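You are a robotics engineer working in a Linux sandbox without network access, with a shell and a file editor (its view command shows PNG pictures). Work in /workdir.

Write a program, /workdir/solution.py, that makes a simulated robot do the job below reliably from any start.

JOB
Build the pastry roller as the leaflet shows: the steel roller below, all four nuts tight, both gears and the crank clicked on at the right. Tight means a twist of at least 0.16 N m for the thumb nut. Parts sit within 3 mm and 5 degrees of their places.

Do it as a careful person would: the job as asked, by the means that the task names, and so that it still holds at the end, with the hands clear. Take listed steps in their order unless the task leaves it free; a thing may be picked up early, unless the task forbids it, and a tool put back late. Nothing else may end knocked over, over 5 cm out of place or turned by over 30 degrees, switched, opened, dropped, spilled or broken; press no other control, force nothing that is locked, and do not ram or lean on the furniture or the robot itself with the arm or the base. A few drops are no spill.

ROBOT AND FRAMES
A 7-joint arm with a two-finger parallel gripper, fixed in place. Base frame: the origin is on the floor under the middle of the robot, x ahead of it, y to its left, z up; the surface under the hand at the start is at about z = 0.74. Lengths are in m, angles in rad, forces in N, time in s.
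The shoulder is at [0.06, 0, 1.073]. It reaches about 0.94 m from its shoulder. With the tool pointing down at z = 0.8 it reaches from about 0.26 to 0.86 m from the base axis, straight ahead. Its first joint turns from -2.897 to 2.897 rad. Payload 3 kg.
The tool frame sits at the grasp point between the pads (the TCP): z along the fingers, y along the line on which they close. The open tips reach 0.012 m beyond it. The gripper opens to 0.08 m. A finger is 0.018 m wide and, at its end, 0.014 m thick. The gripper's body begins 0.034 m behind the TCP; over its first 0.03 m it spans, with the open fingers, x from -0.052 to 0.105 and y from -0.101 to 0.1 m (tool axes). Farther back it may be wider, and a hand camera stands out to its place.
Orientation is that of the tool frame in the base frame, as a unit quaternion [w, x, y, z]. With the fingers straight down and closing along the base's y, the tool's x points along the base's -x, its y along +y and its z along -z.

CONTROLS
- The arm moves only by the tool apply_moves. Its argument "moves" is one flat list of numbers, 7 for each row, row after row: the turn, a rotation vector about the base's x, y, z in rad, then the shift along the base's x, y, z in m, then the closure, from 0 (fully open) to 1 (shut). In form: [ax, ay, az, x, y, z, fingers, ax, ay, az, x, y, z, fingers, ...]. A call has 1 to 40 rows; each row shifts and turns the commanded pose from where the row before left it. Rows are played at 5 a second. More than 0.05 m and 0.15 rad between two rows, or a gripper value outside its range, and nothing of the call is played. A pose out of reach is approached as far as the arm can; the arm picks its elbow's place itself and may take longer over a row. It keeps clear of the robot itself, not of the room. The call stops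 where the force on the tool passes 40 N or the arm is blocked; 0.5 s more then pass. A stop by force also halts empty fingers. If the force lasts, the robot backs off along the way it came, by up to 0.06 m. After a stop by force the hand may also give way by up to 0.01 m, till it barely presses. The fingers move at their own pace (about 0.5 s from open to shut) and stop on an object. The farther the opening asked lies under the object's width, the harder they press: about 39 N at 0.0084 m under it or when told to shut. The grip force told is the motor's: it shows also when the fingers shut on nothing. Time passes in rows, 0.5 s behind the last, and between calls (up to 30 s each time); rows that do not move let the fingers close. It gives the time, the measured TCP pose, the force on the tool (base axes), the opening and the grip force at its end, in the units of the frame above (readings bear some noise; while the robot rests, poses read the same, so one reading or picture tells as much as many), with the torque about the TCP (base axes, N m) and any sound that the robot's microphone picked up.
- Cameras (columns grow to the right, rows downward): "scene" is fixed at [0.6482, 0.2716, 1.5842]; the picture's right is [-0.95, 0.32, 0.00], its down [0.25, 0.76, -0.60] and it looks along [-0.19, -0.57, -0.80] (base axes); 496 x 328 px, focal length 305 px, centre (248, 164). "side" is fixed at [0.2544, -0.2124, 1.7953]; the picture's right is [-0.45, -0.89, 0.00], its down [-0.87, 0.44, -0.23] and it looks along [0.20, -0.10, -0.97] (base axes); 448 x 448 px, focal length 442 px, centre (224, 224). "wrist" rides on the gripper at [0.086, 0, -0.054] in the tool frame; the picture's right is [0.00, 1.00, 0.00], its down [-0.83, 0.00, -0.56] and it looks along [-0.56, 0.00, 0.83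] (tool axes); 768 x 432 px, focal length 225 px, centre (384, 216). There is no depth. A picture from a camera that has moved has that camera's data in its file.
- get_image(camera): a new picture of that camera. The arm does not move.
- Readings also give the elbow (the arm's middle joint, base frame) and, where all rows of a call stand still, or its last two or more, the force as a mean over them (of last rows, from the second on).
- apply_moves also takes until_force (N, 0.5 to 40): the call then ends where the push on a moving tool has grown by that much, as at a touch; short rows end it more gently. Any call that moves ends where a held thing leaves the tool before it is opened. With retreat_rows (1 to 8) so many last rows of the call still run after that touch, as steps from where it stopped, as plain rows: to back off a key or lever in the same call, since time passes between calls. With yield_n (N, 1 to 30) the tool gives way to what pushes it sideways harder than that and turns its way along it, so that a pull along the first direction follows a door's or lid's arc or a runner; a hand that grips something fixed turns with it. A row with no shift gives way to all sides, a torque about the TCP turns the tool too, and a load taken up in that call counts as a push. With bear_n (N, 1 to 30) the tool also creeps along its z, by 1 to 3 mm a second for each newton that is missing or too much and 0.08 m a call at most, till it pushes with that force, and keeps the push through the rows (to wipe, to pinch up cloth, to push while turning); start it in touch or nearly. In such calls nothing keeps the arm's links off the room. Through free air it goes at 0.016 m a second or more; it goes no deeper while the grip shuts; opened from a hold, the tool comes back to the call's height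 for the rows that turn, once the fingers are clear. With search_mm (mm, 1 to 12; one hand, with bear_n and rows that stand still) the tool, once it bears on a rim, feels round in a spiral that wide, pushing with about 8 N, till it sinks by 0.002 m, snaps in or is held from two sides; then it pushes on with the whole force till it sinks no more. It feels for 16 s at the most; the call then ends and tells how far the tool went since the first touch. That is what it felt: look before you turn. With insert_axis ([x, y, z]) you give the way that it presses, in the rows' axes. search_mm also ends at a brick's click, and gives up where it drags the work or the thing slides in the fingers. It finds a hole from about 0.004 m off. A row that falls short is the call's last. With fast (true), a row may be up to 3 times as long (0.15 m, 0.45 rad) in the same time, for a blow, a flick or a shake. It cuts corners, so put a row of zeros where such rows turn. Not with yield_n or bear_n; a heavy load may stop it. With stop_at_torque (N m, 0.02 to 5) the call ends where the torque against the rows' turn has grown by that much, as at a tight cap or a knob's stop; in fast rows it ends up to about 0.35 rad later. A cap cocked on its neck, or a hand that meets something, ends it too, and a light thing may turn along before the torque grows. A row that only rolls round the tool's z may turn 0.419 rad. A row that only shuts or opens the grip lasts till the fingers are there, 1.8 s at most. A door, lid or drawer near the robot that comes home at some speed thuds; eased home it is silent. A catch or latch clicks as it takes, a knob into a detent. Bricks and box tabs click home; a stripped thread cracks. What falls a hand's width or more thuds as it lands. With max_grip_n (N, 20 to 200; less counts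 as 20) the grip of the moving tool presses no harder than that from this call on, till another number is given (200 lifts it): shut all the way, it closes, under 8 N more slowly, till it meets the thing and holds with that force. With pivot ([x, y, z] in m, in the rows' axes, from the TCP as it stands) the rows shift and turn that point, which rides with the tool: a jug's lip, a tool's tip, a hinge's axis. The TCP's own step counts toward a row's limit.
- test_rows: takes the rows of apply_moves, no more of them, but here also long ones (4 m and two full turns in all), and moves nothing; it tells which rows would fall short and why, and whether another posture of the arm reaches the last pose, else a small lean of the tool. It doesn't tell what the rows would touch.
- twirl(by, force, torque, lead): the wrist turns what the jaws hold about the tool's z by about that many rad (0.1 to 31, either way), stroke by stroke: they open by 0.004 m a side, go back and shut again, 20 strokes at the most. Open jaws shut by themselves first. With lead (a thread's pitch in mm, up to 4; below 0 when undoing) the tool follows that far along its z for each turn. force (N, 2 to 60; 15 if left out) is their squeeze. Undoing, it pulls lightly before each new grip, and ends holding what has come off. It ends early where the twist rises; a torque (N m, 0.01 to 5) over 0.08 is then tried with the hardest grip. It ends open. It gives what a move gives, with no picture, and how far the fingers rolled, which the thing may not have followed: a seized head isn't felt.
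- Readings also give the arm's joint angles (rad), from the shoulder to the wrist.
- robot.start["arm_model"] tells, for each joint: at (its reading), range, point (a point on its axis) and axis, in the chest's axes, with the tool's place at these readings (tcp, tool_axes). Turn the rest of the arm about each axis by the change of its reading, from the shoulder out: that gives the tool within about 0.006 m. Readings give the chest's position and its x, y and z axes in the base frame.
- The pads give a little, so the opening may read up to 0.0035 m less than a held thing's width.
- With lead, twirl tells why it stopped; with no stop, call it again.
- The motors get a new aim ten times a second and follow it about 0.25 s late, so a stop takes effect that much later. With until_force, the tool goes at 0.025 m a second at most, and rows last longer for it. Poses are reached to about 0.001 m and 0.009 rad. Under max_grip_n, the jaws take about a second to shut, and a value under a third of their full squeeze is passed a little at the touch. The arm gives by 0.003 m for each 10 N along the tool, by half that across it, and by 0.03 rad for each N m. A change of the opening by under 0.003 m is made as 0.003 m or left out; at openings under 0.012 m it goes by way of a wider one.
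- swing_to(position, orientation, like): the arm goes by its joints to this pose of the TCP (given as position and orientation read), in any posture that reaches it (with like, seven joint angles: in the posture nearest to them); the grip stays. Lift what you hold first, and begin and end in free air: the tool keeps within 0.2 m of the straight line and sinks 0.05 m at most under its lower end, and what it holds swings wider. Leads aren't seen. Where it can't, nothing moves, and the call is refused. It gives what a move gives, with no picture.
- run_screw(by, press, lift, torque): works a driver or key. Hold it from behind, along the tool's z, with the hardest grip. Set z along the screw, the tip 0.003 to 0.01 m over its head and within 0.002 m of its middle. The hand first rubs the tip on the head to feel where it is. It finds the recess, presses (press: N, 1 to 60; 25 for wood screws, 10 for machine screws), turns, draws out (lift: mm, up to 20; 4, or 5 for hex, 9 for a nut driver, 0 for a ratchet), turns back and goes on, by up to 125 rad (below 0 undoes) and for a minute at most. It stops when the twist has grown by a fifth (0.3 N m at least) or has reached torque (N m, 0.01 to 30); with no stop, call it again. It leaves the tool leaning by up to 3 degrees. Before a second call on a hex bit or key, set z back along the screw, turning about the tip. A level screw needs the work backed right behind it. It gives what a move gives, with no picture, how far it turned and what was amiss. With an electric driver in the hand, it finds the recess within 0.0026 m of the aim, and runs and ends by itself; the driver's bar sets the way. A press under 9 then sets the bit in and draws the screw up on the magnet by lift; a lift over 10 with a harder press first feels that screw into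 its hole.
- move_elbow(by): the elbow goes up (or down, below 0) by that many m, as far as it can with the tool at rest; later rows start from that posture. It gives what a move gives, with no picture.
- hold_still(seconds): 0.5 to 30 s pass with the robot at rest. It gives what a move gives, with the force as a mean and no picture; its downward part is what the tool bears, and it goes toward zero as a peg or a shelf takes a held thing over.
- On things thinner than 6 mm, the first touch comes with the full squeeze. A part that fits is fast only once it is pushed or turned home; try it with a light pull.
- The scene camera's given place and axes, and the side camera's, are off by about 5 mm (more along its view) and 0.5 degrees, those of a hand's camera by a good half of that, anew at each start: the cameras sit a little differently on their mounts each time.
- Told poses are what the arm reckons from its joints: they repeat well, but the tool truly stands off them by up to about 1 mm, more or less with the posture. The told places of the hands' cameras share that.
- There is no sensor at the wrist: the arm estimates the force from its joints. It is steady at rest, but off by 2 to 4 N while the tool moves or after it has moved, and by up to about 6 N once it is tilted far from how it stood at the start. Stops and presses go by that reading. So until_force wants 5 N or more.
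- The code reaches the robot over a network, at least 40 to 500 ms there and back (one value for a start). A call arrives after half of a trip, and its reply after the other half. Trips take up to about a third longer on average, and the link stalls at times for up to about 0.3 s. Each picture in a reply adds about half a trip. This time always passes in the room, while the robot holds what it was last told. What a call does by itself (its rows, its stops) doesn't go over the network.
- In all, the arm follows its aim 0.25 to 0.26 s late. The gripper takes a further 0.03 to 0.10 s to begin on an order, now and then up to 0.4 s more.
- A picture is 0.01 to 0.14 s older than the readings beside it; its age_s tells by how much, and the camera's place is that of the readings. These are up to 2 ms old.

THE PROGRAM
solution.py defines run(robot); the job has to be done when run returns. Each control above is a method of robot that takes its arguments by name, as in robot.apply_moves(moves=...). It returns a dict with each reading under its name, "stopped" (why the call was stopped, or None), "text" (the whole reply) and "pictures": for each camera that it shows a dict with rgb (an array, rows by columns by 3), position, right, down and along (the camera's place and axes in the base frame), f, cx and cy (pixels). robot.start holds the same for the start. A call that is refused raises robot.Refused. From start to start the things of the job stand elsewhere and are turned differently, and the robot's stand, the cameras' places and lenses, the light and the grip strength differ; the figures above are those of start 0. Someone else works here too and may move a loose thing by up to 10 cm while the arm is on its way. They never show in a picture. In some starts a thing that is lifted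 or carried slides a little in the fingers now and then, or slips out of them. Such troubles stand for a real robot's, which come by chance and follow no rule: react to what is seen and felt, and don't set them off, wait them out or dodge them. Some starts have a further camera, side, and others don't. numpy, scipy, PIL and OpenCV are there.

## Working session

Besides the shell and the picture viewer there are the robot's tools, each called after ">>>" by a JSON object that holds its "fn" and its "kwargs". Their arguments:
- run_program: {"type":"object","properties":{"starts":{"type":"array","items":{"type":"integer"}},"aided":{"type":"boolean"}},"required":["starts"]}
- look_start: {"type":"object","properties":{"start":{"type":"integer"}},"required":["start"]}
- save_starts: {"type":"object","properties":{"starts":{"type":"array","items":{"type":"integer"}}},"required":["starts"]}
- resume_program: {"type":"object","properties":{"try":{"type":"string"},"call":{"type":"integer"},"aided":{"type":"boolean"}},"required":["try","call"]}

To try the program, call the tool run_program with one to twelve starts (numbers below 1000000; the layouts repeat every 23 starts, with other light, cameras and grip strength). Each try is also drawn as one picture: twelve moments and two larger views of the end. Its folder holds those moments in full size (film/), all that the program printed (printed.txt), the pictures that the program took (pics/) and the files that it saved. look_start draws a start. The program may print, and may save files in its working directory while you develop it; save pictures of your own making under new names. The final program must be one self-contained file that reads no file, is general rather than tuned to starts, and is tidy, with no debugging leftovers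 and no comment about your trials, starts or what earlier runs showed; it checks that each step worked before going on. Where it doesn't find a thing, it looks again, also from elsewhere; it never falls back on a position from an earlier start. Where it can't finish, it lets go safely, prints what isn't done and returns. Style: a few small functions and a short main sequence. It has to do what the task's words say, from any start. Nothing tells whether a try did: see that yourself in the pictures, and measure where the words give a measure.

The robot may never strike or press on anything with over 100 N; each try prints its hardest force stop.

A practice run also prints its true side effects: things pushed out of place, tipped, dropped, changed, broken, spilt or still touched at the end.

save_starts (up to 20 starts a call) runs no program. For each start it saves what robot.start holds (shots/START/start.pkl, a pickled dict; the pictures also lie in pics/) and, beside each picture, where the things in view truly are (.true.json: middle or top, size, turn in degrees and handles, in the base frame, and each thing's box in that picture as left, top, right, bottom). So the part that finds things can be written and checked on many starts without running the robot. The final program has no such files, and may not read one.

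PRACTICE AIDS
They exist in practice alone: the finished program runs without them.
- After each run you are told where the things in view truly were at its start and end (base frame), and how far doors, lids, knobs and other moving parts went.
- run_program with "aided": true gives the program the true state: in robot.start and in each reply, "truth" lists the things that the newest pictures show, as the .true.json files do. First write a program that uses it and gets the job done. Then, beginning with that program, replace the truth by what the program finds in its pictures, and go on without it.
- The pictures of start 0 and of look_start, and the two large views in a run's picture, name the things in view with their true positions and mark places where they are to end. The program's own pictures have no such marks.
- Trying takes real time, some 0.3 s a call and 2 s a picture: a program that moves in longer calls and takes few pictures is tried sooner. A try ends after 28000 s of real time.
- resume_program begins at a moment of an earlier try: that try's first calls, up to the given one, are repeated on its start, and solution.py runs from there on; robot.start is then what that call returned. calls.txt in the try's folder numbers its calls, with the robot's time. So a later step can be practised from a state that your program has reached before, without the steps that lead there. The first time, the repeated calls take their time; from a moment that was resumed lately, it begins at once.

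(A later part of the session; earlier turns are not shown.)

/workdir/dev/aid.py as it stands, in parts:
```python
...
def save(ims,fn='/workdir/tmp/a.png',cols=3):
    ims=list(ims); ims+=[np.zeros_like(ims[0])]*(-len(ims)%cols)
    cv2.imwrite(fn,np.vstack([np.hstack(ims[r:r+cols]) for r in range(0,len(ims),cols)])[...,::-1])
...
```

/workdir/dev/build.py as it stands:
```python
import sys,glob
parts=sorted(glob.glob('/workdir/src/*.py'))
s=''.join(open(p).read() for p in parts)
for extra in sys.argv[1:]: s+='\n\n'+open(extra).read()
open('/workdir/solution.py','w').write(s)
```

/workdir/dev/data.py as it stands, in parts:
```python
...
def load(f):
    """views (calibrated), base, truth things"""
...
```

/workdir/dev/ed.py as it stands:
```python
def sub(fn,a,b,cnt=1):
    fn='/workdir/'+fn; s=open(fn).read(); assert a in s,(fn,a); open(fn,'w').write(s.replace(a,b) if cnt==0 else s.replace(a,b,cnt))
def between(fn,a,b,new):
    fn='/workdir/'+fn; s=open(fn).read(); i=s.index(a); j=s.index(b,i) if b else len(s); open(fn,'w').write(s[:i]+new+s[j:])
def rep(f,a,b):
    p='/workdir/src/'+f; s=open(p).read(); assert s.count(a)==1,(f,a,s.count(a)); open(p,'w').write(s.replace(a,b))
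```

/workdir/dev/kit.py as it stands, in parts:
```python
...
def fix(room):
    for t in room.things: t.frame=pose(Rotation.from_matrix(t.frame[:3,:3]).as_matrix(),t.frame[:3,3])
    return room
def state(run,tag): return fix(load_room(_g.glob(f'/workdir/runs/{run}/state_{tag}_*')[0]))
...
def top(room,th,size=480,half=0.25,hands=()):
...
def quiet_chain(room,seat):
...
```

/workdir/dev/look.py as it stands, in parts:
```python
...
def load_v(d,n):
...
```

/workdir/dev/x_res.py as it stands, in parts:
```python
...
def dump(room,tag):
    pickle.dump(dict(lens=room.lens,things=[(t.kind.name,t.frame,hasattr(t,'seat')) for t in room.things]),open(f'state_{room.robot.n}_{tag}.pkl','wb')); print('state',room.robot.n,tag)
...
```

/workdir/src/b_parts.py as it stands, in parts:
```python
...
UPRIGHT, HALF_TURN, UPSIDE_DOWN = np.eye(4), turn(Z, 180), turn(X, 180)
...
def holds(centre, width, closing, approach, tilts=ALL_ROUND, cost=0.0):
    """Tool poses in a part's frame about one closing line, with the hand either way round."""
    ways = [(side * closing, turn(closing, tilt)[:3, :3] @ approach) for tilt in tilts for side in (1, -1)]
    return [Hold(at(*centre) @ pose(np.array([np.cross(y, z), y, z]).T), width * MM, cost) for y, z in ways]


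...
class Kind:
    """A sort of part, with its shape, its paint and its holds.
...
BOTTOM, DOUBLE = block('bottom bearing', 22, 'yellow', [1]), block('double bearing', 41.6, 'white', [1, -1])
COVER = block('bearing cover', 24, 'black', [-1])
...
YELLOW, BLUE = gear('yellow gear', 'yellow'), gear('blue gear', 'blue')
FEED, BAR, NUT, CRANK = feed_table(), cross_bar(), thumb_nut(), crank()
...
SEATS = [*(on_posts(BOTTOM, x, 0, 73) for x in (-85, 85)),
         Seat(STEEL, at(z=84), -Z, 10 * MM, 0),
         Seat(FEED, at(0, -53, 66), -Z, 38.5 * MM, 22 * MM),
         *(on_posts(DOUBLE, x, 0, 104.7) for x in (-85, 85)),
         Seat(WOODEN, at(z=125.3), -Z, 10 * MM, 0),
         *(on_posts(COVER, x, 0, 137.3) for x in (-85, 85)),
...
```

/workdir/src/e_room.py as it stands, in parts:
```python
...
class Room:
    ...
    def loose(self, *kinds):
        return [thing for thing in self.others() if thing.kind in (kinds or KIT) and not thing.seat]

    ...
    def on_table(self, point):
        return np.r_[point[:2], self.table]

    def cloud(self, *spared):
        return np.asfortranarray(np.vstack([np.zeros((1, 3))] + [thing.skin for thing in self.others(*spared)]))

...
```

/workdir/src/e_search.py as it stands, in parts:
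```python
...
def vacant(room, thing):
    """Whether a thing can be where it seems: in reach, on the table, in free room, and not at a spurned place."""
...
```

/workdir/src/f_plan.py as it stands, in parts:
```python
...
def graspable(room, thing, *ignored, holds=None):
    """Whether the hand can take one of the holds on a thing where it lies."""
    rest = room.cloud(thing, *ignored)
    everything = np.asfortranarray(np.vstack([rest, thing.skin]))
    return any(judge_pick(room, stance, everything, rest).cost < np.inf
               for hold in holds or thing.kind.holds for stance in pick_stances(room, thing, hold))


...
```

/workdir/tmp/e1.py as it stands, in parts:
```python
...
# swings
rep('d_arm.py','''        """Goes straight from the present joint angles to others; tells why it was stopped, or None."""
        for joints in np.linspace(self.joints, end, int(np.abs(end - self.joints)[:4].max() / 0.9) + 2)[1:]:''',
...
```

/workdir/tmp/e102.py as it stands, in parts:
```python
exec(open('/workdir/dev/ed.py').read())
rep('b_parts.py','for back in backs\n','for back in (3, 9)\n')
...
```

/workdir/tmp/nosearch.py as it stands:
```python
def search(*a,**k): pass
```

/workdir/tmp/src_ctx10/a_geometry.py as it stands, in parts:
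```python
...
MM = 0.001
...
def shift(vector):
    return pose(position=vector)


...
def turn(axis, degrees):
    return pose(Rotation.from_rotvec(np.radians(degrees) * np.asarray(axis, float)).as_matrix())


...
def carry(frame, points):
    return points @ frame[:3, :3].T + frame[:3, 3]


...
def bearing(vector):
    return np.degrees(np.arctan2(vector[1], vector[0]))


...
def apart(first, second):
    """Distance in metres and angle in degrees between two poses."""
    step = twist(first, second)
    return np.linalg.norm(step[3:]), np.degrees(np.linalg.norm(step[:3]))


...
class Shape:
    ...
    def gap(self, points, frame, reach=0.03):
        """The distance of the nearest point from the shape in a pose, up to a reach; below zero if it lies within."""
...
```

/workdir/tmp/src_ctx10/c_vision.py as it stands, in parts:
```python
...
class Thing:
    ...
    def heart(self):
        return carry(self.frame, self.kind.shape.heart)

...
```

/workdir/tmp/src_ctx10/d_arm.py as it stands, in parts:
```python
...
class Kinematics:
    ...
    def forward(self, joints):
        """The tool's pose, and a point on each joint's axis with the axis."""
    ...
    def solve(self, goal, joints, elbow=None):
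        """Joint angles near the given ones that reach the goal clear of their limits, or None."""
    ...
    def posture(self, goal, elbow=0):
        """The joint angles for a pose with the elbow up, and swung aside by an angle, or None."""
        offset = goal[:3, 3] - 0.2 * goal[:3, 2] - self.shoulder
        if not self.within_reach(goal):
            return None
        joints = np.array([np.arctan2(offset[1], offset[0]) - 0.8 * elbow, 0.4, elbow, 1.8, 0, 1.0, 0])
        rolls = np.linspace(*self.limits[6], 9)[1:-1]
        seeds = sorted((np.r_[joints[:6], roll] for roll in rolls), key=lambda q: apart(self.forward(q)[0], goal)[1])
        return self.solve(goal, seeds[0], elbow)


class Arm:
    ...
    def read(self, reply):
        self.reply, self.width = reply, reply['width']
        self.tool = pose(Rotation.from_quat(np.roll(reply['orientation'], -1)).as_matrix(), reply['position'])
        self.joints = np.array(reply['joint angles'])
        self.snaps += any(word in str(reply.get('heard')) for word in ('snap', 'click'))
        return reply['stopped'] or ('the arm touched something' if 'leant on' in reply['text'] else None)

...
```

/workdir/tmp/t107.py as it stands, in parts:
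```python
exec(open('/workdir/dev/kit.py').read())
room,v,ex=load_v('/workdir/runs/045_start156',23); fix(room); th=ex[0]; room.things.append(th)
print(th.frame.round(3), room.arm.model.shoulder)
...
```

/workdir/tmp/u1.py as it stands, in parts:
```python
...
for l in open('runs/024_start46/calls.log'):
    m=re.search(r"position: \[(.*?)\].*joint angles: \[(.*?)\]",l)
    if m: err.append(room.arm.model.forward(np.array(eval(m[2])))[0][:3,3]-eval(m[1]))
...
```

```bash
cd /workdir && cat tmp/t46.py; echo ----; cat tmp/t56.py; echo; head -30 tmp/o54.txt | cut -c1-160; ls -d runs/*/state_0_* | sed 's/runs\///; s/\/state.*//' | tr '\n' ' '
```

```text
exec(open('/workdir/dev/kit.py').read())
rng=np.random.default_rng(int(sys.argv[1])); runs=sys.argv[2].split(','); idx=[int(i) for i in sys.argv[3].split(',')]
for i in idx:
  for run in runs:
    seat=SEATS[i]; kind=seat.kind
    for li,lie in enumerate(kind.lies+[kind.leans[rng.integers(len(kind.leans))] for _ in range(int(sys.argv[4]))]):
        room=state(run,i); ths=room.loose(kind); th=ths[rng.integers(len(ths))]
        for o in ths:
            if o is not th: o.kind=Kind('other',kind.shape,kind.paint,kind.rests)
        o=th.heart; rest=room.cloud(th)
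        for _ in range(500):
            f=rng.random(); p=room.on_table(o*(1-f)+room.base.heart*f)+rng.normal(0,0.04,3)*(1,1,0)
            th.frame=shift(p)@turn(Z,rng.random()*360)@lie
            if th.gap(rest)>MM and vacant(room,th): break
        t0=time.time(); fr=th.frame; g=th.gap(rest); r=quiet_chain(room,seat)
        print(run,i,kind.name,li,f'gap {g*1000:.0f} r {np.linalg.norm(p[:2]-[0.06,0]):.2f}',' '.join(r),f'{time.time()-t0:.0f}s',flush=True)
        if r[-1] in('NONE','LOOP'): pickle.dump((run,i,fr,o),open(f'/workdir/tmp/fail_{run}_{i}_{li}_{sys.argv[1]}.pkl','wb'))
----
exec(open('/workdir/dev/kit.py').read())
def note(*a,**k): print('  ',*a)
for run,vn,n0,n1,kind in (('033_start21',47,438,450,FEED),('033_start19',73,450,463,COVER),('033_start17',97,550,563,NUT)):
    room,v,ex=load_v('/workdir/runs/'+run,vn); V=views_between(run,room.lens,n0,n1)[-3:]; p=room.lost[-1][1]; t0=time.time()
    over=int(np.linalg.norm((p-room.base.heart)[:2])<0.22)
    print(run,p.round(2),len(V),adopt(room,kind,[(v,room.on_table(p)+h*Z,0.16) for v in V for h in (0,0.012)],V),round(time.time()-t0))
    if room.things[-1].kind is kind: print(quiet_chain(room,next(s for s in SEATS if s.kind is kind and not any(s is b for b in room.built))),round(time.time()-t0))

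0.0 033_start19:76 bearing cover m=0.81 vis=[] full=[130, 131, 88] ev=0 [0.31 0.42 0.8 ]
0.34 033_start2:59 bearing cover m=0.77 vis=[130] full=[130, 130, 121] ev=73 [0.35 0.56 0.75]
0.35 033_start17:100 thumb nut m=0.49 vis=[61, 31] full=[76, 95, 95] ev=28 [0.63 0.03 0.76]
0.38 033_start2:60 double bearing m=0.48 vis=[166] full=[166, 108, 166] ev=46 [0.28 0.57 0.79]
0.52 033_start22:37 bearing cover m=0.57 vis=[131, 73] full=[131, 130, 130] ev=119 [-0.02  0.51  0.75]
0.56 033_start18:16 bottom bearing m=0.49 vis=[110, 110] full=[130, 130, 130] ev=115 [0.13 0.53 0.75]
0.59 033_start22:18 bearing cover m=0.69 vis=[130, 101] full=[130, 130, 130] ev=130 [0.03 0.69 0.75]
0.6 033_start2:51 bearing cover m=0.49 vis=[55, 76, 76] full=[81, 132, 130] ev=-22 [0.32 0.4  0.75]
0.61 033_start19:27 double bearing m=0.72 vis=[108, 86, 91] full=[150, 152, 164] ev=143 [0.12 0.61 0.76]
0.62 033_start21:49 feed table m=0.64 vis=[200, 284] full=[249, 218, 308] ev=43 [1.13 0.37 0.81]
0.67 033_start22:25 bottom bearing m=0.65 vis=[149, 149] full=[149, 149, 149] ev=177 [0.31 0.67 0.75]
0.69 033_start2:81 wooden roller m=0.69 vis=[145, 168, 158] full=[196, 243, 244] ev=213 [0.66 0.28 0.76]
0.71 033_start18:32 holder m=0.72 vis=[216, 209] full=[216, 209, 174] ev=219 [0.12 0.72 0.74]
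0.78 033_start18:33 bearing cover m=0.56 vis=[96, 101, 101] full=[120, 130, 130] ev=116 [0.09 0.55 0.75]
0.81 033_start20:143 yellow gear m=0.83 vis=[122, 123, 54] full=[124, 123, 122] ev=160 [0.63 0.25 0.75]
0.82 033_start20:16 bottom bearing m=0.79 vis=[115, 119, 122] full=[138, 147, 150] ev=211 [0.44 0.39 0.76]
0.83 033_start21:23 bottom bearing m=0.71 vis=[122, 122, 125] full=[143, 147, 152] ev=210 [0.52 0.44 0.77]
0.86 033_start18:17 cross bar m=0.59 vis=[114, 120, 73] full=[118, 120, 118] ev=-76 [0.01 0.49 0.76]
0.87 033_start2:52 feed table m=0.74 vis=[242, 230, 221] full=[244, 281, 276] ev=286 [0.37 0.57 0.79]
0.88 033_start2:102 cross bar m=0.66 vis=[118, 125, 80] full=[118, 125, 125] ev=192 [0.35 0.38 0.76]
0.88 033_start20:51 double bearing m=0.73 vis=[164, 164, 105] full=[164, 164, 164] ev=224 [0.33 0.56 0.76]
0.89 033_start20:71 bearing cover m=0.77 vis=[131, 130, 86] full=[131, 130, 130] ev=189 [0.28 0.59 0.75]
0.89 033_start18:25 cross bar m=0.75 vis=[118, 125, 86] full=[118, 125, 125] ev=180 [0.06 0.54 0.76]
0.9 033_start17:11 bottom bearing m=0.53 vis=[148, 135, 90] full=[148, 135, 132] ev=150 [0.73 0.15 0.75]
0.9 033_start17:80 cross bar m=0.72 vis=[85, 118, 118] full=[118, 118, 120] ev=152 [0.51 0.23 0.76]
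0.91 033_start2:113 cross bar m=0.79 vis=[120, 125, 92] full=[120, 125, 125] ev=197 [0.32 0.36 0.76]
0.92 033_start2:7 bottom bearing m=0.69 vis=[147, 147, 111] full=[147, 147, 147] ev=221 [0.68 0.35 0.75]
0.93 033_start21:32 steel roller m=0.49 vis=[173, 246, 219] full=[197, 246, 244] ev=123 [0.28 0.41 0.77]
0.94 033_start21:34 steel roller m=0.5 vis=[210, 196, 255] full=[199, 258, 248] ev=165 [0.22 0.47 0.77]
0.95 033_start21:48 bearing cover m=0.58 vis=[130, 130, 110] full=[130, 130, 130] ev=146 [0.33 0.69 0.75]
024_start32 024_start46 025_start46 025_start6 029_start0 029_start10 029_start3 029_start5 029_start7 029_start8 030_start1 030_start11 030_start12 030_start13 030_start14 030_start15 030_start2 030_start4 030_start9 033_start16 033_start17 033_start18 033_start19 033_start2 033_start20 033_start21 033_start22 036_start0 036_start1 036_start3 036_start4 036_start5 036_start6 036_start7 036_start8 038_start69 038_start72 038_start75 038_start76 038_start79 038_start85 038_start87 038_start88 038_start89 039_start101 039_start102 039_start103 039_start104 039_start105 039_start106 039_start107 039_start94 041_start138 041_start141 041_start143 041_start144 041_start145 041_start146 041_start148 041_start149 045_start150 045_start151 045_start152 045_start153 045_start154 045_start155 045_start156 045_start157 
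```

```bash
cd /workdir && cat > tmp/t108.py <<'EOF'
exec(open('/workdir/dev/kit.py').read())
half=int(sys.argv[1]); rng=np.random.default_rng(half)
runs={}
for f in sorted(_g.glob('/workdir/runs/0[34]*/state_17_*')):
    r=f.split('/')[-2]
    if _g.glob(f'/workdir/runs/{r}/state_0_*') and r[:3] not in ('039','041'): runs[int(r.split('start')[1])%23]=r
if not half: print(sorted(runs))
n=0
for L,run in sorted(runs.items())[half::2]:
  for i,seat in enumerate(SEATS):
    for rep in range(6 if seat.kind is FEED else 3):
        room=state(run,i); kind=seat.kind; ths=room.loose(kind)
        if not ths: continue
        th=ths[rng.integers(len(ths))]
        for o in ths:
            if o is not th: o.kind=Kind('other',kind.shape,kind.paint,kind.rests)
        f0=th.frame; rest=room.cloud(th); h=th.heart
        lie=kind.lies[0]
        if kind is FEED and rng.random()<0.5: lie=HALF_TURN@lie
        if kind in (YELLOW,BLUE): lie=kind.lies[rng.integers(3)]
        for _ in range(200):
            d=carry(turn(Z,rng.random()*360),X*rng.uniform(0.05,0.10))
            if kind in (BOTTOM,DOUBLE,COVER,NUT,CRANK): th.frame=shift(h+d)@turn(Z,rng.uniform(-40,40))@shift(-h)@f0
            else: th.frame=shift(room.on_table(f0[:3,3])+d)@turn(Z,bearing(f0[:3,0])+rng.uniform(-40,40))@lie
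            if th.gap(rest)>4*MM and vacant(room,th): break
        else: continue
        n+=1
        if graspable(room,th): continue
        t0=time.time(); fr=th.frame; g=th.gap(rest); rr=np.linalg.norm(th.heart[:2]-[0.06,0]); r=quiet_chain(room,seat)
        print(n,run,i,kind.name,f'gap {g*1000:.0f} r {rr:.2f}',' '.join(r),f'{time.time()-t0:.0f}s',flush=True)
        if r[-1] in('NONE','LOOP'): pickle.dump((run,i,fr,h),open(f'/workdir/tmp/mv_{run}_{i}_{rep}.pkl','wb'))
print('total',n)
EOF
(OMP_NUM_THREADS=1 timeout 3000 python3 tmp/t108.py 0 > tmp/o108_0.txt 2>&1 &); (OMP_NUM_THREADS=1 timeout 3000 python3 tmp/t108.py 1 > tmp/o108_1.txt 2>&1 &); sed -n '/#52[0-9] /,/#700 /p' runs/045_start150/log.txt | cut -c1-140; grep -n 'fell short\|fall' runs/045_start150/calls.log | head -5 | cut -c1-200; sed -n 540,551p runs/045_start150/calls.log | sed 's/orientation: \[[^]]*\] | //; s/torque: \[[^]]*\] | //; s/chest[^|]*|//g; s/{.position.*}//' | cut -c1-420
```

```text
#524 base 0.73 0.73 [-0.1 -0.1 -0.1 0.2] [-0.1 -0.1 -0.1 0.2] 
#524 again 0.78 [ 0.4 0.2 0. -0.1 0.2 8.1] [101]
#529 twirl None 14.992 5.2 4.8 
#531 twirl None 14.992 2.2 2.1 
#533 twirl the twist at the wrist rose to the torque asked for 7.505 0.7 0.2 
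#535 inspect 0.72 [ 0.3 0.1 -0.  1. -0.1 -0.8] [102]
#535 TRUE [ 0.  0.8 -1.1] 
#535 SEAT 15 yellow gear cpu 47 wall 1341 rss 327 
#535 plan yellow gear True 6.7 [177.  0. -31. 10.  0.  3.] 
#540 relook 0.53 [-0. -0. -3.8 -2.5 0.6 0. ] 
#542 grip None -1.2 
#544 sight 0.41 0.65 [ 0.3 -2.2 0.6 -1.  0.9 2.4] [103]
#551 TROUBLE the arm was stopped: fell short [104]
#564 base 0.62 0.63 [-0. -0.2 0.2 -0.1] [-0. -0.2 0.3 -0.1] 
#569 sight 0.74 0.72 [-0.  0.1 -0. -0.2 -0.1 -0. ] [105]
#572 plan yellow gear True 6.7 [176.  0. -39. 10.  0.  3.] 
#576 relook 0.55 [-0.  0. -0.7 -3.3 1.6 -0.1] 
#578 grip None -0.9 
#580 sight 0.57 0.81 [ 0.1 0.7 0.6 -2.3 0.6 2.3] [106]
#588 TROUBLE the arm was stopped: fell short [107]
#601 base 0.62 0.62 [ 0.  0.1 -0.1 0.3] [ 0.  0.1 -0.  0.3] 
#606 sight 0.71 0.72 [-0.  0. -0. -0.1 -0.1 -0.1] [108]
#609 plan yellow gear True 6.7 [176.  0. -39. 10.  0.  3.] 
#613 relook 0.53 [ 0. -0.  6.4 -1.6 -1. -0. ] 
#615 grip None -1.2 
#617 sight 0.41 0.78 [-0.2 1.6 -0.5 0. -0.4 2.3] [109]
#625 TROUBLE the arm was stopped: fell short [110]
#638 base 0.61 0.61 [ 0.  0.1 0.2 -0.1] [ 0.  0.1 0.1 -0.1] 
#643 sight 0.74 0.73 [-0. -0.1 -0. -0.2 0. -0. ] [111]
#646 plan yellow gear True 5.3 [169.  0. -62. 12.  0.  5.] 
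#650 relook 0.35 [ 0. -0.  3.8 13.4 2.3 -0.2] 
#651 TROUBLE the yellow gear is not as it was [112]
#666 base 0.71 0.7 [-0.  0.1 -0.3 0.1] [-0.  0.1 -0.3 0.1] 
#679 spot yellow gear 0.72 [62. 8. 77.] [ 0. -0. 1.] err 0 [113]
#679 plan yellow gear True 6.7 [176.  0. -39. 10.  0.  3.] 
#684 relook 0.54 [ 0. -0.  6.3 -3.2 -1.3 0.2] 
#686 grip None -0.9 
#688 sight 0.3 0.68 [-0.4 -7.4 -0.7 -1.8 -0.9 1. ] [114]
#694 sight 0.55 0.76 [-0.1 1.7 -0.2 -2.5 -0.2 1.6] [115]
#694 base 0.64 0.67 [-0.1 -0.6 0.2 0.1] [-0.2 -0.9 0.4 -0.1] 
#696 sight 0.7 0.83 [-0.1 6.8 -0.2 0.5 0.1 1. ] [116]
#698 sight 0.8 0.8 [ 0.  0.1 0. -0.1 0.  0. ] [117]
#700 sight 0.89 0.9 [ 0.  0.2 0.1 0.1 0.2 -0.1] [118]
#540 get_image {'camera': 'wrist'} | taken
#541 apply_moves {'moves': '6 rows', 'until_force': 12} | t: 1248.6 | position: [0.6229, 0.0674, 0.7704] | force: [-1.3, -0.6, -1.2] | width: 0.0509 | finger_force: 0.0 | joint angles: [-0.051, 0.63, 0.112, 2.009, 0.414, 0.686, -2.304]
#542 apply_moves {'moves': '7 rows'} | t: 1251.0 | position: [0.6228, 0.0675, 0.7708] | force: [0.7, -0.9, 0.6] | mean force: [0.0, -1.27, 0.27] | width: 0.0398 | finger_force: 36.6 | joint angles: [-0.052, 0.628, 0.113, 2.009, 0.414, 0.686, -2.302]
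#543 apply_moves {'moves': '4 rows'} | t: 1252.4 | position: [0.6229, 0.0674, 0.8167] | force: [-1.2, -1.7, -0.6] | width: 0.0398 | finger_force: 36.9 | joint angles: [-0.056, 0.525, 0.112, 2.035, 0.394, 0.759, -2.267]
#544 get_image {'camera': 'wrist'} | taken
#545 apply_moves {'moves': '7 rows'} | t: 1255.3 | position: [0.6228, 0.068, 1.0935] | force: [-0.1, -1.4, -0.3] | width: 0.0398 | finger_force: 36.8 | joint angles: [-0.054, 0.122, 0.077, 1.85, 0.319, 1.328, -2.082]
#546 swing_to  | t: 1257.8 | position: [0.5782, 0.2329, 0.9971] | force: [0.2, -1.0, -0.4] | width: 0.0398 | finger_force: 36.9 | joint angles: [0.773, 0.276, -0.428, 1.895, 0.264, 1.225, -0.78]
#547 swing_to  | t: 1260.3 | position: [0.4924, 0.3752, 0.9871] | force: [0.7, -1.1, -0.4] | width: 0.0398 | finger_force: 36.5 | joint angles: [1.653, 0.415, -0.981, 1.939, 0.197, 1.126, 0.536]
#548 swing_to REFUSED it found no way there; nothing moved
#549 apply_moves {'moves': '11 rows'} | t: 1263.3 | position: [0.3415, 0.511, 1.1022] | force: [0.7, -0.4, 0.5] | width: 0.0398 | finger_force: 37.3 | joint angles: [2.576, 0.508, -1.557, 1.988, 0.07, 1.018, 1.894]
#550 apply_moves {'moves': '8 rows'} | t: 1264.8 | position: [0.2928, 0.5115, 0.9397] | force: [0.0, 0.3, 0.0] | width: 0.0398 | finger_force: 36.7 | joint angles: [2.421, 0.578, -1.213, 2.199, 0.112, 0.7, 2.061] | out of reach, approached as far as the arm can: row 5 (row 5: the arm would meet the robot's body; short by 0.011 m and 0.0 rad)
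#551 get_image {'camera': 'wrist'} | taken
```

```bash
cd /workdir && sed -n 689,712p runs/045_start150/calls.log | grep -v get_image | sed 's/orientation: \[[^]]*\] | //; s/torque: \[[^]]*\] | //; s/chest[^|]*|//g; s/{.position.*}//; s/| width.*| joint/joint/' | cut -c1-260 | head -9; grep -h "robot's body" runs/0[34]*/calls.log | sed 's/.*joint angles: //' | cut -c1-170 | sort | uniq -c | sort -rn | head -20; python3 - <<'EOF'
import re,glob,numpy as np
J=[]
for f in glob.glob('/workdir/runs/0[34]*/calls.log'):
    for l in open(f):
        m=re.search(r'joint angles: \[([^]]*)\]',l)
        if m and "robot's body" not in l: J.append([float(x) for x in m.group(1).split(',')])
J=np.array(J); print(J.shape,J.min(0),J.max(0)); print(np.percentile(np.abs(J[:,2]),[50,90,99,99.9]))
print(J[J[:,0]>2.3][::10][:12])
EOF
```

```text
#689 apply_moves {'moves': '5 rows'} | t: 1457.3 | position: [0.6212, 0.0744, 0.9853] | force: [0.9, -0.1, -0.4] joint angles: [-0.138, 0.283, 0.173, 1.911, 0.337, 1.216, -2.3]
#690 swing_to  | t: 1458.8 | position: [0.5425, 0.2432, 0.969] | force: [1.7, -1.1, -0.4] joint angles: [0.37, 0.225, 0.119, 2.012, -0.086, 1.147, -2.646]
#691 swing_to  | t: 1460.4 | position: [0.4277, 0.3905, 0.9762] | force: [1.1, -0.2, -0.6] joint angles: [0.92, 0.171, 0.024, 2.105, -0.501, 1.091, -2.995]
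#692 swing_to  | t: 1462.1 | position: [0.257, 0.5094, 0.9961] | force: [-0.6, 0.0, -0.1] joint angles: [1.4, 0.115, -0.002, 2.199, -0.922, 1.033, -3.351]
#693 apply_moves {'moves': '5 rows'} | t: 1463.6 | position: [0.2571, 0.5095, 0.8266] | force: [-0.1, -0.3, 0.0] joint angles: [1.422, 0.466, -0.063, 2.168, -1.115, 0.824, -3.046]
#695 apply_moves {'moves': '2 rows'} | t: 1464.9 | position: [0.2677, 0.4961, 0.8274] | force: [-2.0, 1.8, 0.1] joint angles: [1.4, 0.435, -0.079, 2.218, -1.164, 0.771, -3.03]
#697 apply_moves {'moves': '2 rows'} | t: 1466.0 | position: [0.2757, 0.4895, 0.8266] | force: [-1.3, 0.7, -1.5] joint angles: [1.349, 0.398, -0.103, 2.278, -1.258, 0.604, -3.009]
#699 apply_moves {'moves': '8 rows', 'until_force': 12} | t: 1468.6 | position: [0.294, 0.4688, 0.8261] | force: [-1.9, 5.2, 0.0] joint angles: [1.36, 0.379, -0.166, 2.316, -1.306, 0.571, -3.004] | stopped in row 8: the force on the tool changed by as much as 
#701 apply_moves {'moves': '2 rows', 'until_force': 12} | t: 1469.7 | position: [0.2954, 0.4674, 0.8262] | force: [-8.1, 14.7, -0.7] joint angles: [1.36, 0.377, -0.168, 2.32, -1.314, 0.574, -2.997]
    225 [1.333, 1.045, 1.393, 2.255, -0.787, 1.929, 0.564] | out of reach, approached as far as the arm can: row 1 (row 1: the arm would meet the robot's body; short by 0.012 m a
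     37 [1.333, 1.045, 1.393, 2.255, -0.787, 1.929, 0.564] | out of reach, approached as far as the arm can: row 1 (row 1: the arm would meet the robot's body; short by 0.038 m a
     33 [1.333, 1.045, 1.393, 2.255, -0.787, 1.929, 0.564] | out of reach, approached as far as the arm can: row 1 (row 1: the arm would meet the robot's body; short by 0.039 m a
     21 [1.333, 1.045, 1.393, 2.255, -0.787, 1.929, 0.564] | out of reach, approached as far as the arm can: row 1 (row 1: the arm would meet the robot's body; short by 0.03 m an
     21 [1.333, 1.045, 1.393, 2.255, -0.787, 1.929, 0.564] | out of reach, approached as far as the arm can: row 1 (row 1: the arm would meet the robot's body; short by 0.024 m a
     13 [2.52, -0.82, 0.248, 2.738, 0.11, 1.189, 1.094] | out of reach, approached as far as the arm can: row 1 (row 1: the arm would meet the robot's body; short by 0.027 m and 
     10 [1.333, 1.045, 1.393, 2.255, -0.787, 1.929, 0.564] | out of reach, approached as far as the arm can: row 1 (row 1: the arm would meet the robot's body; short by 0.028 m a
      5 [2.52, -0.82, 0.248, 2.738, 0.11, 1.189, 1.094] | out of reach, approached as far as the arm can: row 1 (row 1: the arm would meet the robot's body; short by 0.009 m and 
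      4 [2.52, -0.82, 0.248, 2.738, 0.11, 1.189, 1.094] | out of reach, approached as far as the arm can: row 1 (row 1: the arm would meet the robot's body; short by 0.01 m and 0
      4 [2.52, -0.82, 0.248, 2.738, 0.11, 1.189, 1.094] | out of reach, approached as far as the arm can: row 1 (row 1: the arm would meet the robot's body; short by 0.007 m and 
      3 [2.52, -0.82, 0.248, 2.738, 0.11, 1.189, 1.094] | out of reach, approached as far as the arm can: row 1 (row 1: the arm would meet the robot's body; short by 0.013 m and 
      3 [2.52, -0.82, 0.248, 2.738, 0.11, 1.189, 1.094] | out of reach, approached as far as the arm can: row 1 (row 1: the arm would meet the robot's body; short by 0.011 m and 
      3 [2.52, -0.82, 0.248, 2.738, 0.11, 1.189, 1.094] | out of reach, approached as far as the arm can: row 1 (row 1: the arm would meet the robot's body; short by 0.008 m and 
      3 [2.52, -0.82, 0.248, 2.738, 0.11, 1.189, 1.094] | out of reach, approached as far as the arm can: row 1 (row 1: the arm would meet the robot's body; short by 0.006 m and 
      3 [2.044, 0.934, -0.068, 1.37, -1.047, 1.669, -0.766] | stopped in row 1: the arm was blocked (arm near the robot's body); the commanded pose is now the measured one
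      2 [2.854, -0.529, -0.754, 2.581, -0.161, 1.19, 0.717] | out of reach, approached as far as the arm can: row 1 (row 1: the arm would meet the robot's body; short by 0.02 m a
      2 [2.82, -0.511, -0.737, 2.597, -0.15, 1.171, 0.684] | out of reach, approached as far as the arm can: row 1 (row 1: the arm would meet the robot's body; short by 0.017 m a
      2 [2.52, -0.82, 0.248, 2.738, 0.11, 1.189, 1.094] | out of reach, approached as far as the arm can: row 1 (row 1: the arm would meet the robot's body; short by 0.012 m and 
      2 [2.046, 0.934, -0.07, 1.37, -1.047, 1.667, -0.766] | stopped in row 1: the arm was blocked (arm near the robot's body); the commanded pose is now the measured one
      2 [1.302, 1.066, 1.414, 2.255, -0.806, 1.922, 0.524] | out of reach, approached as far as the arm can: row 1 (row 1: the arm would meet the robot's body; short by 0.016 m a
(36125, 7) [-2.487 -1.004 -1.944  0.447 -2.613 -0.463 -3.529] [2.857 1.524 2.166 2.923 2.695 2.522 2.061]
[0.031    0.1282   0.5868   1.880876]
[[ 2.473  0.497 -1.255  1.991  0.279  0.639  1.667]
 [ 2.82  -0.511 -0.737  2.597 -0.15   1.171  0.684]
 [ 2.608 -0.812  0.173  2.742  0.049  1.185  1.152]
 [ 2.52  -0.82   0.248  2.738  0.11   1.189  1.094]
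 [ 2.52  -0.82   0.248  2.738  0.11   1.189  1.094]
 [ 2.52  -0.82   0.248  2.738  0.11   1.189  1.094]
 [ 2.52  -0.82   0.248  2.738  0.11   1.189  1.094]
 [ 2.857 -0.916 -0.62   2.686 -0.215  1.405  1.004]
 [ 2.827 -0.197 -0.771  2.583 -0.44   0.998 -0.487]
 [ 2.71   0.459 -1.578  2.07  -0.023  0.998  2.018]]
```

```bash
cd /workdir && cat > tmp/e103.py <<'EOF'
exec(open('/workdir/dev/ed.py').read())
rep('d_arm.py','''        joints = np.array([np.arctan2(offset[1], offset[0]) - 0.8 * elbow, 0.4, elbow, 1.8, 0, 1.0, 0])
        rolls = np.linspace(*self.limits[6], 9)[1:-1]
        seeds = sorted((np.r_[joints[:6], roll] for roll in rolls), key=lambda q: apart(self.forward(q)[0], goal)[1])
        return self.solve(goal, seeds[0], elbow)
''','''        middle = self.limits[6].mean()
        seed = np.array([np.arctan2(offset[1], offset[0]) - 0.8 * elbow, 0.4, elbow, 1.8, 0, 1.0, middle])
        roll = min(np.outer(np.linspace(-2.2, 2.2, 7), np.eye(7)[6]), key=lambda step: apart(self.forward(seed + step)[0], goal)[1])
        found = (self.solve(goal, seed + way * roll, elbow) for way in (1, -1)[:1 + int(abs(roll[6]) > 1)])
        return next((joints for joints in found if joints is not None and abs(joints[2] - elbow) < 0.7), None)
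''')
EOF
python3 tmp/e103.py; cat dev/rehearse.py | head -60; cat tmp/o108_*.txt
```

```text
exec(open('/workdir/dev/lib.py').read())
class Fake:
    def __init__(s,st): s.start=st
def truth_room(s):
    st=pickle.load(open(f'/workdir/shots/{s}/start.pkl','rb')); room=Room(Fake(st)); T={}
    for f in _g.glob(f'/workdir/shots/{s}/pics/*.true.json'):
        for t in json.load(open(f))['things']: T[(t['name'],tuple(t['centre']))]=t
    return room
def rehearse(room,name):
    out=[]; t0=time.time()
    for seat in SEATS:
        if not room.loose(seat.kind): out.append(f'{seat.kind.name[:5]}:MISSING'); continue
        for k in range(5):
            plan=plan_step(room,seat)
            if not plan: out.append(f'{seat.kind.name[:5]}:NONE'); th=room.loose(seat.kind)[0]; th.frame=goal_at(room,seat).frames[0]; th.seat=seat; room.merge(th); break
            plan.thing.frame=shift(0*Z)@plan.place.tool@inverse(plan.hold.frame)
            if plan.goal.seat:
                plan.thing.seat=seat; room.merge(plan.thing); out.append(f'{plan.cost:.1f}'); break
            out.append(f'[{plan.thing.kind.name[:5]} {plan.cost:.1f}]')
    print(name,' '.join(out),f'{time.time()-t0:.0f}s',flush=True)
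def load_room(fn):
    S=pickle.load(open(fn,'rb')); room=Room(Fake(S['start'])); unpack(room,S); return room
if __name__=='__main__':
    for fn in sys.argv[1:]: rehearse(load_room(fn),fn.split('/')[1][4:])
[1, 2, 3, 4, 6, 8, 9, 10, 11, 12, 14, 15, 16, 17, 19, 20]
3 036_start1 0 bottom bearing gap 27 r 0.78 drag84 bott5 13s
10 036_start1 3 feed table gap 26 r 0.93 wood2 NONE 1s
11 036_start1 3 feed table gap 14 r 0.96 wood2 NONE 1s
12 036_start1 3 feed table gap 30 r 0.97 wood2 NONE 1s
13 036_start1 3 feed table gap 13 r 0.88 wood2 drag96 NONE 6s
14 036_start1 3 feed table gap 9 r 0.95 wood2 NONE 1s
15 036_start1 3 feed table gap 25 r 0.92 wood2 drag24 drag12 NONE 3s
7 033_start2 2 steel roller gap 30 r 0.22 stee10 stee1 40s
```

```bash
cd /workdir && sleep 570; cat tmp/o108_*.txt | cut -c1-120
```

```text
[1, 2, 3, 4, 6, 8, 9, 10, 11, 12, 14, 15, 16, 17, 19, 20]
3 036_start1 0 bottom bearing gap 27 r 0.78 drag84 bott5 13s
10 036_start1 3 feed table gap 26 r 0.93 wood2 NONE 1s
11 036_start1 3 feed table gap 14 r 0.96 wood2 NONE 1s
12 036_start1 3 feed table gap 30 r 0.97 wood2 NONE 1s
13 036_start1 3 feed table gap 13 r 0.88 wood2 drag96 NONE 6s
14 036_start1 3 feed table gap 9 r 0.95 wood2 NONE 1s
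15 036_start1 3 feed table gap 25 r 0.92 wood2 drag24 drag12 NONE 3s
44 036_start1 13 thumb nut gap 10 r 0.52 drag132 thum1 102s
86 038_start72 8 bearing cover gap 5 r 0.84 NONE 3s
121 038_start75 2 steel roller gap 20 r 0.32 stee9 stee0 10s
148 038_start75 10 cross bar gap 13 r 0.27 drag132 cros3 3s
149 038_start75 10 cross bar gap 12 r 0.23 NONE 2s
150 038_start75 10 cross bar gap 7 r 0.29 cros12 cros1 82s
169 038_start75 17 crank gap 30 r 0.82 drag156 cran1 2s
170 038_start75 17 crank gap 30 r 0.81 drag204 cran1 2s
178 030_start9 2 steel roller gap 13 r 0.27 stee10 stee1 26s
179 030_start9 2 steel roller gap 27 r 0.25 stee10 stee1 29s
200 030_start9 9 cross bar gap 8 r 0.55 cros11 cros2 44s
217 030_start9 15 yellow gear gap 12 r 0.43 yell11 yell9 250s
7 033_start2 2 steel roller gap 30 r 0.22 stee10 stee1 40s
8 033_start2 2 steel roller gap 18 r 0.25 stee10 stee1 39s
9 033_start2 2 steel roller gap 19 r 0.20 stee12 stee1 47s
21 033_start2 9 cross bar gap 17 r 0.39 cros11 cros2 62s
24 033_start2 10 cross bar gap 13 r 0.43 cros12 cros2 75s
52 036_start4 2 steel roller gap 22 r 0.29 stee10 stee1 12s
74 036_start4 9 cross bar gap 13 r 0.48 cros11 cros1 69s
75 036_start4 9 cross bar gap 19 r 0.48 cros11 cros1 75s
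78 036_start4 10 cross bar gap 30 r 0.28 NONE 3s
79 036_start4 10 cross bar gap 30 r 0.28 NONE 3s
105 036_start8 1 bottom bearing gap 27 r 0.80 NONE 7s
106 036_start8 1 bottom bearing gap 17 r 0.78 drag60 bott5 16s
131 036_start8 9 cross bar gap 8 r 0.27 NONE 2s
133 036_start8 9 cross bar gap 14 r 0.31 cros11 cros1 73s
134 036_start8 10 cross bar gap 30 r 0.26 NONE 2s
```

```bash
cd /workdir && sleep 500; cat tmp/o108_*.txt | grep -E 'NONE|LOOP|total|Error' | cut -c1-120; tail -qn1 tmp/o108_*.txt
```

```text
10 036_start1 3 feed table gap 26 r 0.93 wood2 NONE 1s
11 036_start1 3 feed table gap 14 r 0.96 wood2 NONE 1s
12 036_start1 3 feed table gap 30 r 0.97 wood2 NONE 1s
13 036_start1 3 feed table gap 13 r 0.88 wood2 drag96 NONE 6s
14 036_start1 3 feed table gap 9 r 0.95 wood2 NONE 1s
15 036_start1 3 feed table gap 25 r 0.92 wood2 drag24 drag12 NONE 3s
86 038_start72 8 bearing cover gap 5 r 0.84 NONE 3s
149 038_start75 10 cross bar gap 12 r 0.23 NONE 2s
292 045_start152 3 feed table gap 6 r 0.92 wood2 NONE 1s
293 045_start152 3 feed table gap 24 r 0.87 wood2 drag12 NONE 2s
295 045_start152 3 feed table gap 30 r 0.91 wood2 NONE 1s
296 045_start152 3 feed table gap 30 r 0.88 wood2 NONE 1s
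366 045_start154 8 bearing cover gap 30 r 0.94 NONE 0s
404 045_start157 3 feed table gap 30 r 0.89 wood4 NONE 1s
405 045_start157 3 feed table gap 30 r 0.90 wood4 NONE 1s
406 045_start157 3 feed table gap 30 r 0.94 wood4 NONE 1s
total 448
78 036_start4 10 cross bar gap 30 r 0.28 NONE 3s
79 036_start4 10 cross bar gap 30 r 0.28 NONE 3s
105 036_start8 1 bottom bearing gap 27 r 0.80 NONE 7s
131 036_start8 9 cross bar gap 8 r 0.27 NONE 2s
134 036_start8 10 cross bar gap 30 r 0.26 NONE 2s
185 038_start79 8 bearing cover gap 30 r 0.93 NONE 1s
201 038_start79 13 thumb nut gap 30 r 0.90 NONE 0s
222 045_start150 2 steel roller gap 27 r 0.21 wood4 wood4 wood4 wood4 wood4 wood4 LOOP 52s
total 448
250 045_start150 10 cross bar gap 10 r 0.36 cros11 cros2 48s
```

```bash
cd /workdir && python3 dev/build.py && cat > tmp/t109.py <<'EOF'
exec(open('/workdir/dev/kit.py').read())
def case(f):
    run,i,fr,h=pickle.load(open(f,'rb')); room=state(run,i); kind=SEATS[i].kind
    th=min(room.loose(kind),key=lambda t:np.linalg.norm(t.heart-h)); th.frame=fr
    for o in room.loose(kind):
        if o is not th: o.kind=Kind('other',kind.shape,kind.paint,kind.rests)
    return room,th,SEATS[i]
def cases():
    for f in sorted(_g.glob('/workdir/tmp/mv_*.pkl')):
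        room,th,seat=case(f)
        if np.linalg.norm(th.heart[:2])>0.6: yield f.split('mv_')[1][:-4],room,th,seat
    room,v,ex=load_v('/workdir/runs/045_start156',23); fix(room); room.things.append(ex[0]); yield '156',room,ex[0],SEATS[3]
if sys.argv[1:]==['show']:
    ims=[]
    for name,room,th,seat in cases():
        r=np.linalg.norm(th.skin-room.arm.model.shoulder,axis=1)
        im=top(room,th,size=300,half=0.2); cv2.putText(im,f'{name[4:]} {r.min():.3f}',(4,292),0,0.5,(0,0,0)); ims.append(im)
    save(ims,cols=5)
EOF
OMP_NUM_THREADS=1 timeout 550 python3 tmp/t109.py show
```

```text
(no output)
```

View /workdir/tmp/a.png

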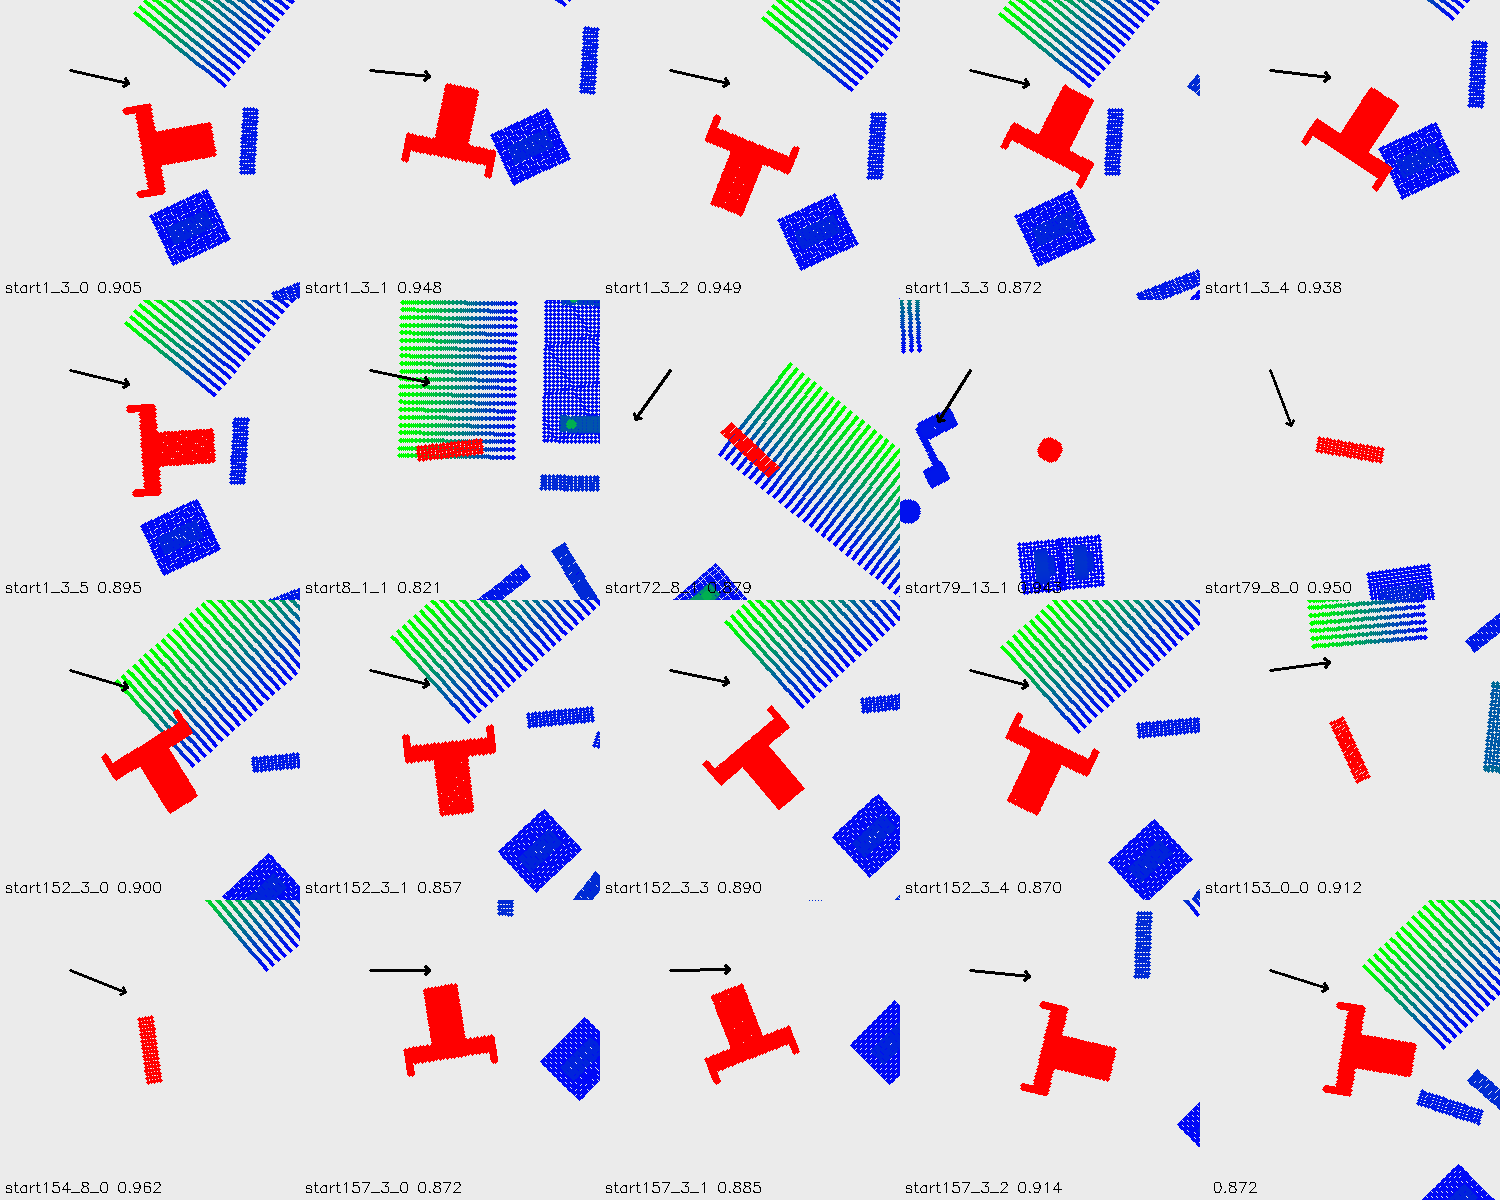

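```bash
cd /workdir && cat > tmp/t110.py <<'EOF'
exec(open('/workdir/tmp/t109.py').read())
A=[h for y in (-18,0,18) for h in holds((55,y,42),20,Z,-X,range(-90,91,15),4)]
B=holds((0,0,-46),40,X,Z,range(-120,121,15),4)
C=[h for x in (-14,14) for h in holds((x,0,-46),8,Y,Z,cost=4)]
for name,room,th,seat in cases():
    if th.kind is not FEED: continue
    out=[]
    for light in (False,True):
        FEED.light=light
        out.append([int(graspable(room,th,holds=H)) for H in (FEED.holds,FEED.spares,A,B)])
    print(name,out,flush=True)
EOF
OMP_NUM_THREADS=1 timeout 550 python3 tmp/t110.py
```

```text
036_start1_3_0 [[0, 0, 0, 0], [0, 1, 0, 0]]
036_start1_3_1 [[0, 0, 0, 0], [0, 0, 0, 0]]
036_start1_3_2 [[0, 0, 0, 0], [0, 0, 0, 0]]
036_start1_3_3 [[0, 0, 1, 0], [1, 1, 1, 0]]
036_start1_3_4 [[0, 0, 0, 0], [0, 0, 0, 0]]
036_start1_3_5 [[0, 0, 0, 0], [0, 1, 0, 0]]
045_start152_3_0 [[0, 0, 0, 0], [0, 1, 0, 0]]
045_start152_3_1 [[0, 0, 1, 0], [1, 1, 1, 0]]
045_start152_3_3 [[0, 0, 0, 0], [1, 1, 1, 0]]
045_start152_3_4 [[0, 0, 1, 0], [1, 1, 1, 0]]
045_start157_3_0 [[0, 0, 1, 0], [1, 1, 1, 0]]
045_start157_3_1 [[0, 0, 1, 0], [1, 0, 1, 0]]
045_start157_3_2 [[0, 0, 0, 0], [0, 1, 0, 0]]
156 [[0, 0, 0, 0], [0, 0, 0, 0]]
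```

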